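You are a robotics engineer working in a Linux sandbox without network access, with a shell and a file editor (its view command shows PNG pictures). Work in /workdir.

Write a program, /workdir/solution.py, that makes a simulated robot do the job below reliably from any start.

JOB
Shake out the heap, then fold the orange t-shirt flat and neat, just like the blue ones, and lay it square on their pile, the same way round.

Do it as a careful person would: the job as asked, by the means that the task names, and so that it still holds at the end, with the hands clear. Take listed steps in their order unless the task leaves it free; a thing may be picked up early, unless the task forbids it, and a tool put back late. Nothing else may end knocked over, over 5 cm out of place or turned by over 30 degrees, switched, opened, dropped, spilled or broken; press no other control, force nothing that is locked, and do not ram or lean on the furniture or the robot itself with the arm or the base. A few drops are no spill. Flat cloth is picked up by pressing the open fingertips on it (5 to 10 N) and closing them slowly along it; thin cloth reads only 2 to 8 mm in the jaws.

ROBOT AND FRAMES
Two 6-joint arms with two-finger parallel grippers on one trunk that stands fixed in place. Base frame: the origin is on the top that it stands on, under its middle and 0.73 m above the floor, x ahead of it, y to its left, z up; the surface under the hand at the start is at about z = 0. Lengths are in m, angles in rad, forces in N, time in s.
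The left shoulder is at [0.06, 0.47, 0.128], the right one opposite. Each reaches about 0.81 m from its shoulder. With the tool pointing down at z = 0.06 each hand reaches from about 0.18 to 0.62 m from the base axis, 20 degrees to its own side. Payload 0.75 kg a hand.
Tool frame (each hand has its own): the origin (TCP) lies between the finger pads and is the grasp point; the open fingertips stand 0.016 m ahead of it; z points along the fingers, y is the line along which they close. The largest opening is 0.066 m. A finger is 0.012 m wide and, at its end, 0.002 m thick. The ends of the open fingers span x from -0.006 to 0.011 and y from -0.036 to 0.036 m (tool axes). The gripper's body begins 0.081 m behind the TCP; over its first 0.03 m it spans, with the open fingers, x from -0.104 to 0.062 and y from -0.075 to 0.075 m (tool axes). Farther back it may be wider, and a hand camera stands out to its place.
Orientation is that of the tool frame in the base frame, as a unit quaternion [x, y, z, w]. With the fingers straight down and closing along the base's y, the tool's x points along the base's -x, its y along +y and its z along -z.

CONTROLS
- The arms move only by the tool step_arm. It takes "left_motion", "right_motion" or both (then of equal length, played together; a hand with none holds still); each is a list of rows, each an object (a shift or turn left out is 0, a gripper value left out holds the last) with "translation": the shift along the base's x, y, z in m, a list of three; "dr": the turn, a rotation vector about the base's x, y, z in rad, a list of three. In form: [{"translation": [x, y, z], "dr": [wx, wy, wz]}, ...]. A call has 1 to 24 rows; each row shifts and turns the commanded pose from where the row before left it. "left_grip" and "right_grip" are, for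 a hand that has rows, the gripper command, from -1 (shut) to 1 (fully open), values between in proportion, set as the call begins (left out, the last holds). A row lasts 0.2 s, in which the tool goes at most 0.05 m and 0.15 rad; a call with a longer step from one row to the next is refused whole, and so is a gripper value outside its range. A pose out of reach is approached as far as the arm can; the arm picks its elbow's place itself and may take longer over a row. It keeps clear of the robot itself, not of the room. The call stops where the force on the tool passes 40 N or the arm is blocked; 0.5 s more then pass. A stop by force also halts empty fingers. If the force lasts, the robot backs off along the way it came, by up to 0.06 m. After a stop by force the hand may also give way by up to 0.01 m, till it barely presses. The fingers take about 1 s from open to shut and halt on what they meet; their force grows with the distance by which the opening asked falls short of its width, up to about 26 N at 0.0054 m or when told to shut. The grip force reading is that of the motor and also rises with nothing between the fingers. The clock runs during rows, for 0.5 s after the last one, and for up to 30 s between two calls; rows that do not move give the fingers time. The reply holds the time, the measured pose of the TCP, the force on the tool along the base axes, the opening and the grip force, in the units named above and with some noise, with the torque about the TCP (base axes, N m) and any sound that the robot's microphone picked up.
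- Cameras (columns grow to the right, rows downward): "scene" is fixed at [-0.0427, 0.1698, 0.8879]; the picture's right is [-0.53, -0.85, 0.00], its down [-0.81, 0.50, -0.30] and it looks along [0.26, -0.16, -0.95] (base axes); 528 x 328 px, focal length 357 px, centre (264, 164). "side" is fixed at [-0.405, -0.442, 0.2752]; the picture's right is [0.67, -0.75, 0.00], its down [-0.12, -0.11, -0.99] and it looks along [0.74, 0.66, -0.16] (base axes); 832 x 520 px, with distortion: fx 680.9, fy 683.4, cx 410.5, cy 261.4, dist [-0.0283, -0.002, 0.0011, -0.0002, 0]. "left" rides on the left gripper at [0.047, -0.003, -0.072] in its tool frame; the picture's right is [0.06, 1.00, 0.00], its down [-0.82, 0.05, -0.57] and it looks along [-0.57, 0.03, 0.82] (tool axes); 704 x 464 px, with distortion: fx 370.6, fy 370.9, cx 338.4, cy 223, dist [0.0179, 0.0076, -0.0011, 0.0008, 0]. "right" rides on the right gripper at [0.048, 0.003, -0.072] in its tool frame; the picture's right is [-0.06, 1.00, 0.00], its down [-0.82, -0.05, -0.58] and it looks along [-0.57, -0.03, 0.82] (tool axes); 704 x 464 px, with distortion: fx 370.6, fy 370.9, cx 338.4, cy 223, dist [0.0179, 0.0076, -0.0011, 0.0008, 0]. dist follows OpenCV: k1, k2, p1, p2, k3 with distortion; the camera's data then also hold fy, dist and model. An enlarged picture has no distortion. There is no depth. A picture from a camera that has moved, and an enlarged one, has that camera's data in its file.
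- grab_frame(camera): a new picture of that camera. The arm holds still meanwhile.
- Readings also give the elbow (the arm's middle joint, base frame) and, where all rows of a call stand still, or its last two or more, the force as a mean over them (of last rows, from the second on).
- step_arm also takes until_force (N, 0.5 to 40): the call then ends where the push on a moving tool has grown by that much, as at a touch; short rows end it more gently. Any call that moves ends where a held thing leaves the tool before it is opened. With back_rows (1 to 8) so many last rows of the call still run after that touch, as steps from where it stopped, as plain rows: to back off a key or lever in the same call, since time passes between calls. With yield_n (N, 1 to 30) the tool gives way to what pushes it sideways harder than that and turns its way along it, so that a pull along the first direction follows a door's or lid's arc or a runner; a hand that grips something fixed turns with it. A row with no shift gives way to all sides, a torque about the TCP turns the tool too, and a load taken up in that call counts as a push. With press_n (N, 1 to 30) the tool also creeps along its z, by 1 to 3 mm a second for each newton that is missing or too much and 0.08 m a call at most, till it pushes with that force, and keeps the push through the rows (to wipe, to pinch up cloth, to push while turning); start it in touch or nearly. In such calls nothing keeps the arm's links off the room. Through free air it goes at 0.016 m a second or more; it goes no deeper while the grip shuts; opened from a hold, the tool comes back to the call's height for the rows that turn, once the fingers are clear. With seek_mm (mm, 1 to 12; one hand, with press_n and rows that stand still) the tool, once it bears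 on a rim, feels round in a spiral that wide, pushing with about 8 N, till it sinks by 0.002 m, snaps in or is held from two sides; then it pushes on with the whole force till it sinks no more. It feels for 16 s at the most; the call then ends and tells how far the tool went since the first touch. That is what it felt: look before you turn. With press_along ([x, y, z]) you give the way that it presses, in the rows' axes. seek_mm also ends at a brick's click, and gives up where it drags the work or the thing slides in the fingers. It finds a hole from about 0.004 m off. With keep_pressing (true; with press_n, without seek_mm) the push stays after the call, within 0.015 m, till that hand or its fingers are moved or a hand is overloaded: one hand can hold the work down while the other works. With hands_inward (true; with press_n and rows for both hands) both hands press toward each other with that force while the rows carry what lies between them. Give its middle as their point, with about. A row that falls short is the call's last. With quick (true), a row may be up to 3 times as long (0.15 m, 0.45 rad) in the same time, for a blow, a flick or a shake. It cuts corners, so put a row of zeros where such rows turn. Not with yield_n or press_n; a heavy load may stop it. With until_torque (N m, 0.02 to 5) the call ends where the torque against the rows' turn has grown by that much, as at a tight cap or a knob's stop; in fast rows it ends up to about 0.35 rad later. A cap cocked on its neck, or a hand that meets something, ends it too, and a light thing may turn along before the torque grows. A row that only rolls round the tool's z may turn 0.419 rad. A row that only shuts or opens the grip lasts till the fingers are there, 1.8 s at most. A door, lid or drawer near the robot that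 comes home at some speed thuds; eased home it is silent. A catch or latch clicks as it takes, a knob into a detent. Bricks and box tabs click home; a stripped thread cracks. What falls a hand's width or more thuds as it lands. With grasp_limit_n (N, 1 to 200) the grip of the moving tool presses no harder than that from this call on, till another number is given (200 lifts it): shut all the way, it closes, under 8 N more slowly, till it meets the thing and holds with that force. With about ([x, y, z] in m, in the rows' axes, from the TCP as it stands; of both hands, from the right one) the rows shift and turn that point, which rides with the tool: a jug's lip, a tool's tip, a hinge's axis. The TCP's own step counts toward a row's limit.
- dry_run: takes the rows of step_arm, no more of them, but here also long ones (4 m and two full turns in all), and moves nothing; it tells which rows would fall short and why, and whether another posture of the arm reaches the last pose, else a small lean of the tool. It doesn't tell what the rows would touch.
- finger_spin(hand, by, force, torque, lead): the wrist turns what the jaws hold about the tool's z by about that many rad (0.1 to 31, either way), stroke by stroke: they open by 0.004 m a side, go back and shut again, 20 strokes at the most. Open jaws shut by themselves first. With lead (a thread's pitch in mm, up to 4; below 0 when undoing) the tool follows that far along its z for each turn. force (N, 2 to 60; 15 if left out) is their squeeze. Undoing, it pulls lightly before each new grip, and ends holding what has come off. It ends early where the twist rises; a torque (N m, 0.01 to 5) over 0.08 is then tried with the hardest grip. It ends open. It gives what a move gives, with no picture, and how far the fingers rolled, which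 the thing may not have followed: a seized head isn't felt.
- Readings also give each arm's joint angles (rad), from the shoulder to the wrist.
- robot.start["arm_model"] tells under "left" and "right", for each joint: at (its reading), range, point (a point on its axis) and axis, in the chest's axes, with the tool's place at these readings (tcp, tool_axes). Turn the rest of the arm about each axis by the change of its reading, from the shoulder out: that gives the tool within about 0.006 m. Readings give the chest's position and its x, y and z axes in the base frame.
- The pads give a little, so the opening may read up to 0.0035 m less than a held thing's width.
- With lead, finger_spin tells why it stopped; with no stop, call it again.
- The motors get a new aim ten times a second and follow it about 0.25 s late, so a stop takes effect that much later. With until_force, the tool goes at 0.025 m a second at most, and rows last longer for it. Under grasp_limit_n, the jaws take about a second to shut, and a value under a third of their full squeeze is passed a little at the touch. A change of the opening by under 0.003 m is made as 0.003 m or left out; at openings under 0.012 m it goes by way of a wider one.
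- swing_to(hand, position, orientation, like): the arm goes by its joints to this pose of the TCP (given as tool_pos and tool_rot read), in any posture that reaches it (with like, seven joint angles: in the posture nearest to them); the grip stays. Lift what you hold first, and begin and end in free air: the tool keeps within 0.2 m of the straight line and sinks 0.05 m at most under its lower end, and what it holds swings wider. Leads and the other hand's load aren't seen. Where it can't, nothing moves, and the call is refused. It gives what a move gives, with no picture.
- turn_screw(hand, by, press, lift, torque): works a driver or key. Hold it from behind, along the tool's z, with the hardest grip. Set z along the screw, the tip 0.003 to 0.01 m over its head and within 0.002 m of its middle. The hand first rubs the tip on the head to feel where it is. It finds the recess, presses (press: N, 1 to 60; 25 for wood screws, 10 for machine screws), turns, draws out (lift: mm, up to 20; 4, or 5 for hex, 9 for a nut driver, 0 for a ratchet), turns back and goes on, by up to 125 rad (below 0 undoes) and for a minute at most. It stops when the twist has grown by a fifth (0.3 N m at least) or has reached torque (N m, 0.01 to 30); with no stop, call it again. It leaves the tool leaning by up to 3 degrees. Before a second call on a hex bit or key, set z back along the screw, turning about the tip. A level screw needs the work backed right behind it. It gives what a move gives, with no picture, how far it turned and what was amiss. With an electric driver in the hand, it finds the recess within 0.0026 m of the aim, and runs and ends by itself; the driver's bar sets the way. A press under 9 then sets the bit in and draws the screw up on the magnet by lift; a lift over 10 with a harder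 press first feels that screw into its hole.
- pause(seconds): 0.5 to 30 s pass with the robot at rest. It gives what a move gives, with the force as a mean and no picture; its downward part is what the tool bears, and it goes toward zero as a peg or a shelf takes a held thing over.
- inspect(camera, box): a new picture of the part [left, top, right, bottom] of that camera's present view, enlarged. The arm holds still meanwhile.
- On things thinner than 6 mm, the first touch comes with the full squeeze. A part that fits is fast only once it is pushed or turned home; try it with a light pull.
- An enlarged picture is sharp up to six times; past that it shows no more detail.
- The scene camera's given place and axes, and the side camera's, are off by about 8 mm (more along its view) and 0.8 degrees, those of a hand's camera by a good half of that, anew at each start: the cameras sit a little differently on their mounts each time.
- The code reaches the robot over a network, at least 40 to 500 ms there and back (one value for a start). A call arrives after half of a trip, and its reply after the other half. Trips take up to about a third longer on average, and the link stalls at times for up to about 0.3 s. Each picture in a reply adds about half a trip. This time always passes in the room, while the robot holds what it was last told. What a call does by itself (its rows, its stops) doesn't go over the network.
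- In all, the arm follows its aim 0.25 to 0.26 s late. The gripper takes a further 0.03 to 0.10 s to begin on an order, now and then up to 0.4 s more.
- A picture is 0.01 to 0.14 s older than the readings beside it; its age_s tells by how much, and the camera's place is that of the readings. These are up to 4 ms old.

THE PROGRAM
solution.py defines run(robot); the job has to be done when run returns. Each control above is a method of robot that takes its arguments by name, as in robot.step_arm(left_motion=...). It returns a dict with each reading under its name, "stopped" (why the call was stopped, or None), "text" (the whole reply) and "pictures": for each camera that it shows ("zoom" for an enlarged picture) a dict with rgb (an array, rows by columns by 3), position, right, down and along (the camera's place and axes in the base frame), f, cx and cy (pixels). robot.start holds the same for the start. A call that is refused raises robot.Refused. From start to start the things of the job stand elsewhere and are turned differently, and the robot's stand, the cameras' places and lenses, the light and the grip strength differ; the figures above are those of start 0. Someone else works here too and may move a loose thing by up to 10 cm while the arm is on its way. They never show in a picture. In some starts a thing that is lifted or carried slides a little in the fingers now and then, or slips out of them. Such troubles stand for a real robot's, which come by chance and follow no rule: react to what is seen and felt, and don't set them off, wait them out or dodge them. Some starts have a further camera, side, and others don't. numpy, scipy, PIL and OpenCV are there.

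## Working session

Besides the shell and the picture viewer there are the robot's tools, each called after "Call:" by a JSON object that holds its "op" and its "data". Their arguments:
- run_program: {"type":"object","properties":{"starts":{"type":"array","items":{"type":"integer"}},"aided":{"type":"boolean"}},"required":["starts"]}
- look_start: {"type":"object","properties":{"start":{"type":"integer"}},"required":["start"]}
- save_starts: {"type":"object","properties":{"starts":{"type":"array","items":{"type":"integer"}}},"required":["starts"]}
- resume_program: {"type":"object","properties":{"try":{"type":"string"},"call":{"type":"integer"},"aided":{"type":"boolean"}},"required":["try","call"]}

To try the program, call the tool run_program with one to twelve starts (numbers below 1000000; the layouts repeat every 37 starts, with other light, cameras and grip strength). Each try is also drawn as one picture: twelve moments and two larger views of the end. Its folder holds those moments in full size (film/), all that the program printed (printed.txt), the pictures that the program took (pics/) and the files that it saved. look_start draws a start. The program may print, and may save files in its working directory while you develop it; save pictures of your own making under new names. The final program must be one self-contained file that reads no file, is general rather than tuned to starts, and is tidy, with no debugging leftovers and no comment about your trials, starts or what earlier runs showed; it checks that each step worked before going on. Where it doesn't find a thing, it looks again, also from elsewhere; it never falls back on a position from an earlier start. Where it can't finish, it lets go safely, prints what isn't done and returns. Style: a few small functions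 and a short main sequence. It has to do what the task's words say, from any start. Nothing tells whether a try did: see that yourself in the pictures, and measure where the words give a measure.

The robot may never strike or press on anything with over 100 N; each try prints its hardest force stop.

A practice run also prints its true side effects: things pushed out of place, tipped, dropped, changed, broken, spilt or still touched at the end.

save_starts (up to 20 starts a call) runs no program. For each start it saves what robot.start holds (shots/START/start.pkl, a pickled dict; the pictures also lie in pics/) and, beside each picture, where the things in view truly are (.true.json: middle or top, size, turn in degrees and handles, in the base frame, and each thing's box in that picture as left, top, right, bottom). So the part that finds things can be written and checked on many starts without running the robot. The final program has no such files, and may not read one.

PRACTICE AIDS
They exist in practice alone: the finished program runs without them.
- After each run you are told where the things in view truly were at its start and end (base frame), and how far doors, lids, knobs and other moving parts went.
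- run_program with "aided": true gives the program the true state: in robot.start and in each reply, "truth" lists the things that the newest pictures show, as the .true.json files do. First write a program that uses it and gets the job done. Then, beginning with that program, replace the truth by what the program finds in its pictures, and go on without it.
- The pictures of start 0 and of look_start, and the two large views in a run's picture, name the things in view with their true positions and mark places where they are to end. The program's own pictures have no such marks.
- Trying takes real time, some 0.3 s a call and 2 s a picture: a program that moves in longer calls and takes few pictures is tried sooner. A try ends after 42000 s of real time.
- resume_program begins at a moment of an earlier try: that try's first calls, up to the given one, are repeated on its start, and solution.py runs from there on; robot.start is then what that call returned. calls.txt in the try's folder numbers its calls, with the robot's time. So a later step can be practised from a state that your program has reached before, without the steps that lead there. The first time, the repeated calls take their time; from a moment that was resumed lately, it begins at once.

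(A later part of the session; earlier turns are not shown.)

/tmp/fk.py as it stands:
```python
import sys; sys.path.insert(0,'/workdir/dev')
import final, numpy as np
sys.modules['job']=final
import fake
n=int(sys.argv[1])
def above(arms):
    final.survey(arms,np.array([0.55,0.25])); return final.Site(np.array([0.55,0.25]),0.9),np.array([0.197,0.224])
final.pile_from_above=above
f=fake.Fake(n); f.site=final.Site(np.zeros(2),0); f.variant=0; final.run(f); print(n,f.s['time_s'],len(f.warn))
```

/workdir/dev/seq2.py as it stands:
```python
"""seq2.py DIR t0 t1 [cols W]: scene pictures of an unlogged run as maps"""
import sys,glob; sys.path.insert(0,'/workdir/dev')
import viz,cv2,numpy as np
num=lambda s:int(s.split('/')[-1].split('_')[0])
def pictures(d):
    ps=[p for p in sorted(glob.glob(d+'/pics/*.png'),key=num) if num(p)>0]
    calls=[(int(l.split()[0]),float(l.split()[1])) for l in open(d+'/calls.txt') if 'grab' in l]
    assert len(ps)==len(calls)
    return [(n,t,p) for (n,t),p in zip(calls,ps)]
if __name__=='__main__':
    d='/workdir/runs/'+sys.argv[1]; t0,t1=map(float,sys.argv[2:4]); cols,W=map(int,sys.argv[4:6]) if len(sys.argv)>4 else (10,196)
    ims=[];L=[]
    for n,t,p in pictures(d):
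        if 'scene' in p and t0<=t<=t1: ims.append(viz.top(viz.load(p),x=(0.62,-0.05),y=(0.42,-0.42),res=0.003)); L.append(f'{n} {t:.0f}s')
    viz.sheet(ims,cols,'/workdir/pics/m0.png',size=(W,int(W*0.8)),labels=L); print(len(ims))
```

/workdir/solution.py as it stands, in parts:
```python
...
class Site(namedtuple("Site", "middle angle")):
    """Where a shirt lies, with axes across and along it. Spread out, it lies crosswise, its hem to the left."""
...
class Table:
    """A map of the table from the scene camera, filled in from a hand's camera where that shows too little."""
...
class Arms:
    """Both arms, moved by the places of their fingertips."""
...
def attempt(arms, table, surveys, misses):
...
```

View /workdir/pics/m0.png

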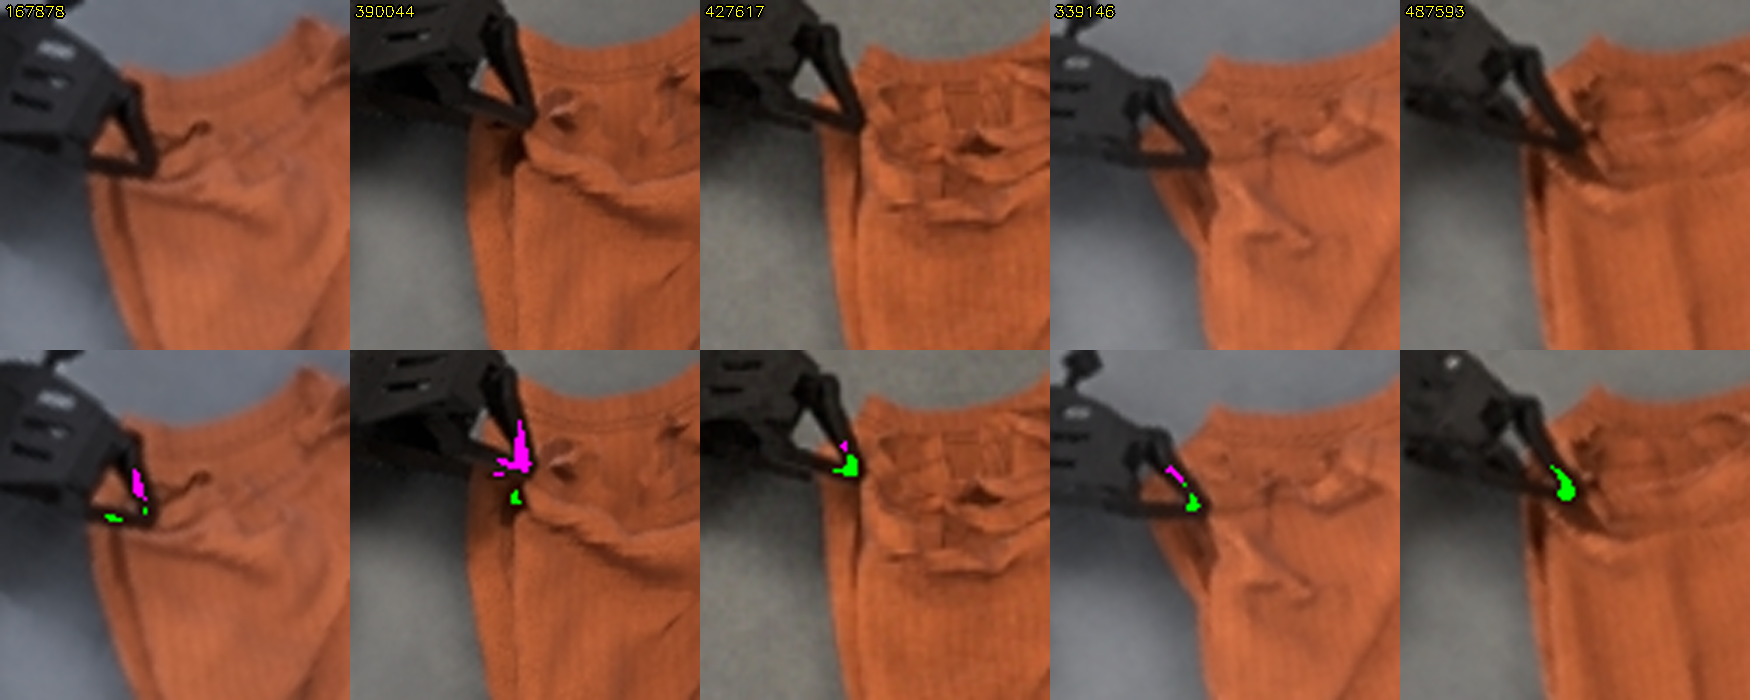

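```bash
cd /workdir && cp dev/final.py dev/final_053.py && python3 - <<'EOF'
import sys; sys.path.insert(0,'/workdir/dev')
from seq2 import pictures,num
print([(num(p),n,t,p.split('_')[-1][:-4]) for n,t,p in pictures('/workdir/runs/052_start282350') if 140<t<310])
EOF
for h in left right; do timeout 100 python3 dev/replay_sight.py 052_start282350 $h | awk '$2+0<170'; done; sed -n 84,98p runs/052_start282350/calls.txt | tr '\n' ';'; timeout 100 python3 /tmp/fk.py 0; date -d '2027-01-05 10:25 UTC' +%s; python3 -c "import time;print(time.time())"
```

```text
[(96, 78, 141.5, 'scene'), (98, 80, 144.2, 'left'), (99, 81, 144.4, 'right'), (107, 88, 158.6, 'scene'), (113, 93, 169.0, 'left'), (115, 95, 170.2, 'left'), (117, 97, 173.7, 'left'), (119, 99, 175.1, 'left'), (121, 101, 177.6, 'left'), (124, 103, 179.6, 'scene'), (131, 109, 191.2, 'scene'), (137, 115, 199.8, 'scene'), (138, 116, 200.0, 'scene'), (141, 119, 204.9, 'scene'), (146, 124, 211.6, 'scene'), (148, 126, 213.6, 'scene'), (170, 145, 255.9, 'left'), (179, 153, 269.1, 'left'), (182, 156, 273.8, 'scene'), (184, 158, 276.5, 'left'), (186, 160, 279.3, 'scene'), (188, 162, 282.1, 'left'), (190, 164, 284.9, 'scene'), (192, 166, 287.7, 'left'), (202, 175, 305.1, 'scene'), (204, 177, 307.7, 'left')]
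#28 42s at [135  62] seen [-12 -14] used [-12 -14]
#44 70s at [110 217] seen [-10 -16] used [-10 -16]
#75 110s at [237 266] seen [ -6 -16] used [ -6 -16]
#98 144s at [281 107] seen [ -8 -20] used [ -8 -20]
#18 25s at [144 -23] seen [12 -4] used [12 -4]
#45 70s at [422 -27] seen [10 -8] used [10 -8]
#54 84s at [419 -34] seen [  8 -16] used [  8 -16]
#76 110s at [462 -28] seen [ -6 -16] used [ -6 -16]
#99 144s at [131 107] seen [-2  0] used [-2  0]
84 153.7 s step_arm;85 155.3 s step_arm;86 157.5 s step_arm;87 158.5 s step_arm;88 158.6 s grab_frame;89 162.1 s step_arm;90 163.1 s step_arm;91 166.1 s step_arm;92 168.9 s step_arm;93 169.0 s grab_frame;94 170.1 s step_arm;95 170.2 s grab_frame;96 173.6 s step_arm;97 173.7 s grab_frame;98 175.1 s step_arm;Done: the orange shirt lies folded on the pile.
0 229.5 0
1799144700
1799139642.2501824
```

```bash
cd /workdir && python3 - <<'EOF'
s=open('dev/final_053.py').read()
s+='''

# ---- temporary driver: the second half of one attempt, from a folded shirt
def run(robot):
    import time
    global spread_and_fold_sides, fold_in_half
    arms = Arms(robot)
    t0, call, inspect = arms.now["time_s"], arms.call, inspect_pile

    def bounded(*a, **k):
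        if arms.now["time_s"] > t0 + 170 or 1799144700 < time.time() < 1799154700:
            raise TimeoutError("test cut short")
        call(*a, **k)

    def told(arms, pile):
        result = inspect(arms, pile)
        print("pile", np.degrees(pile.seen.angle), pile.size, "inspection", result)
        return result
    arms.call, globals()["inspect_pile"] = bounded, told
    spread_and_fold_sides = lambda *a: None
    fold_in_half = lambda *a: Site(np.array([0.21, -0.05]), 0.04)
    try:
        table = Table(arms)
        arms.offset = {"left": np.array([-0.008, -0.02]), "right": np.array([-0.002, 0.0])}
        attempt(arms, table, [], [np.zeros(3)])
        print("Done")
    except (Setback, TimeoutError) as e:
        print("Setback:", e)
'''
open('solution.py','w').write(s)
EOF
python3 -c "import solution; print('ok')"
```

```text
ok
```

Call:
{"op": "resume_program", "data": {"try": "052_start282350", "call": 91, "aided": false}}

```text
start 282350: the program ran to its end; ended at 264 s after 58 calls; force stops 0; side effects: none; picture: runs/053_start282350/film.png
truly, at the start (base frame, m): orange t-shirt middle [0.208, -0.038, 0.036], its own corners (two of the hem, then the upper outer ends) [[0.257, -0.096, 0.002], [0.188, -0.05, 0.002], [0.271, 0.049, 0.001], [0.192, -0.134, 0.001]], the middle of its top edge [0.184, 0.07, 0.001], 17% lying open; folded blue t-shirt middle [0.555, 0.255, 0.043], turned 45.0 degrees; folded blue t-shirt middle [0.555, 0.267, 0.022], turned 43.0 degrees; guest laundry board middle [0.561, 0.256, 0.007], turned 44.0 degrees
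truly, at the end (base frame, m): orange t-shirt middle [0.545, 0.252, 0.068], its own corners (two of the hem, then the upper outer ends) [[0.469, 0.313, 0.058], [0.54, 0.36, 0.055], [0.527, 0.279, 0.061], [0.479, 0.263, 0.078]], the middle of its top edge [0.471, 0.35, 0.049], 28% lying open; folded blue t-shirt middle [0.555, 0.255, 0.043], turned 45.0 degrees; folded blue t-shirt middle [0.554, 0.267, 0.022], turned 43.0 degrees; guest laundry board middle [0.561, 0.256, 0.007], turned 44.0 degrees
truly, parts that move: airer winch crank turns from 0 (shut) to 1440 (open) degrees: 0 at the start, 0 to 0 on the way, 0 at the end
pile 47.60112316031912 [0.20488449 0.2284803 ] inspection (Site(middle=array([0.57617595, 0.22644129]), angle=np.float64(0.950796326794898)), np.float64(0.022187443949388055), np.True_)
pile 47.60112316031912 [0.20488449 0.2284803 ] inspection (Site(middle=array([0.55182415, 0.23176577]), angle=np.float64(0.8207963267948979)), np.float64(0.015993066533389718), np.True_)
Done
```

```bash
cd /workdir && ls runs | tail -2
```

```text
052_start838528
053_start282350
```

```bash
cd /workdir && cp dev/final_053.py solution.py && cmp solution.py dev/final.py && python3 -c "import solution; print('imports ok')" && grep -c "^def run" solution.py; grep -n -E "temporary|TimeoutError|import time|open\(|truth" solution.py; awk 'length>120' solution.py | wc -l; diff dev/final_052.py solution.py; timeout 100 python3 /tmp/fk.py 0; timeout 100 python3 dev/meas.py 053
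```

```text
imports ok
1
0
1041c1041
<             seen, size = bulk(top, Site(xy, 0.0))
---
>             seen, _ = bulk(top, Site(xy, 0.0))
1045c1045
<                 return max(ways, key=lambda way: seams[disc(way.point(0, 0.055), 0.03)].mean()), size + TAPER
---
>                 return bulk(top, max(ways, key=lambda way: seams[disc(way.point(0, 0.055), 0.03)].mean()))
1066a1067,1076
> def find_pile(arms, surveys):
>     """The pile where it now lies, with the size and the way round that the first of the surveys gave.
> 
>     A top shirt that was nudged since then bares the edges of the one below, which would mislead."""
>     surveys.append(pile_from_above(arms))
>     (first, size), (seen, _) = surveys[0], surveys[-1]
>     seen = seen._replace(angle=first.angle + (seen.angle - first.angle + np.pi / 4) % (np.pi / 2) - np.pi / 4)
>     return Pile(pile_from_close_by(arms, seen), seen, size + TAPER)
> 
> 
1097c1107
< def spot_fingers(arms, cloth, z, within):
---
> def spot_fingers(arms, cloth, z, within, least_cells):
1100c1110,1111
<     notches = grown(grown(largest(orange(view) & grown(cloth, 0.04)), 0.03), -0.034) & ~orange(view)
---
>     shirt = largest(orange(view) & grown(cloth, 0.04))
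>     notches = grown(grown(shirt, 0.03), -0.034) & ~shirt & ~orange(view)
1105c1116
<         if len(finger) > 15 and sample(depth_in(view.any(2)), tip) > 0.035:
---
>         if len(finger) >= least_cells and sample(depth_in(view.any(2)), tip) > 0.035:
1123c1134
<     spot_fingers(arms, cloth, 0.062, 0.05)
---
>     spot_fingers(arms, cloth, 0.062, 0.05, 5)
1128c1139
<         spot_fingers(arms, cloth, 0.044, 0.03)
---
>         spot_fingers(arms, cloth, 0.044, 0.03, 16)
1276c1287
< def attempt(arms, table, misses):
---
> def attempt(arms, table, surveys, misses):
1279,1280c1290
<     seen, size = pile_from_above(arms)
<     pile = Pile(pile_from_close_by(arms, seen), seen, size)
---
>     pile = find_pile(arms, surveys)
1289c1299
<     arms, table, misses, setbacks = Arms(robot), None, [np.zeros(3)], []
---
>     arms, table, surveys, misses, setbacks = Arms(robot), None, [], [np.zeros(3)], []
1297c1307
<             attempt(arms, table, misses)
---
>             attempt(arms, table, surveys, misses)
Done: the orange shirt lies folded on the pile.
0 229.5 0
282350  edges L R fold collar [-22   3   5  14] size diff bulk [23  9] full [24  9] turn -1.7 stick [8 9] (blue [6 6] ) collar 0 wr 0.018 fill 1.0 blue [198 226]
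```

View /workdir/pics/m0.png

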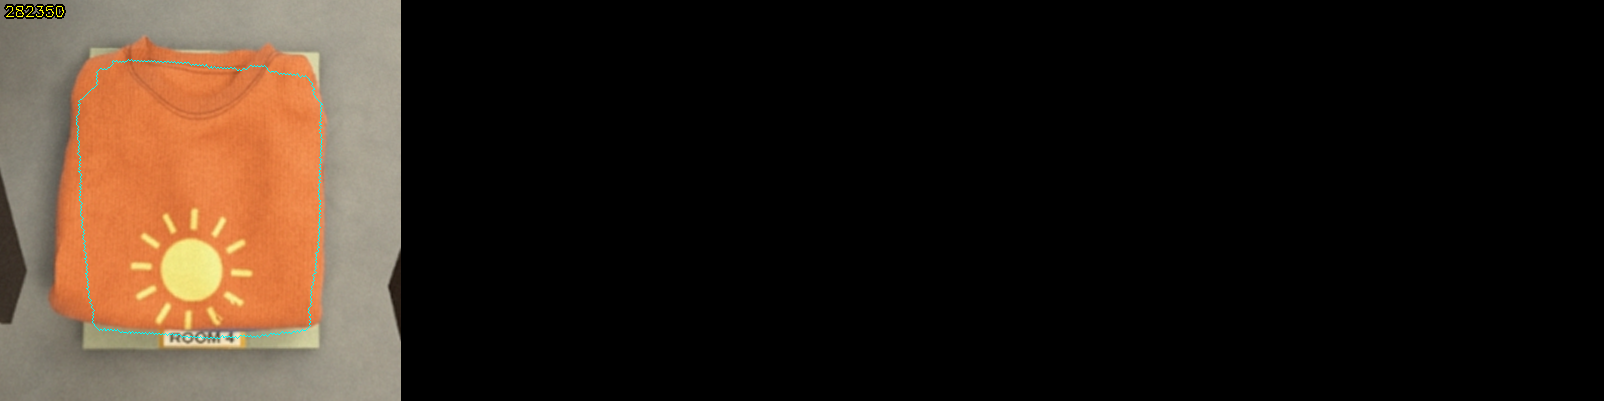

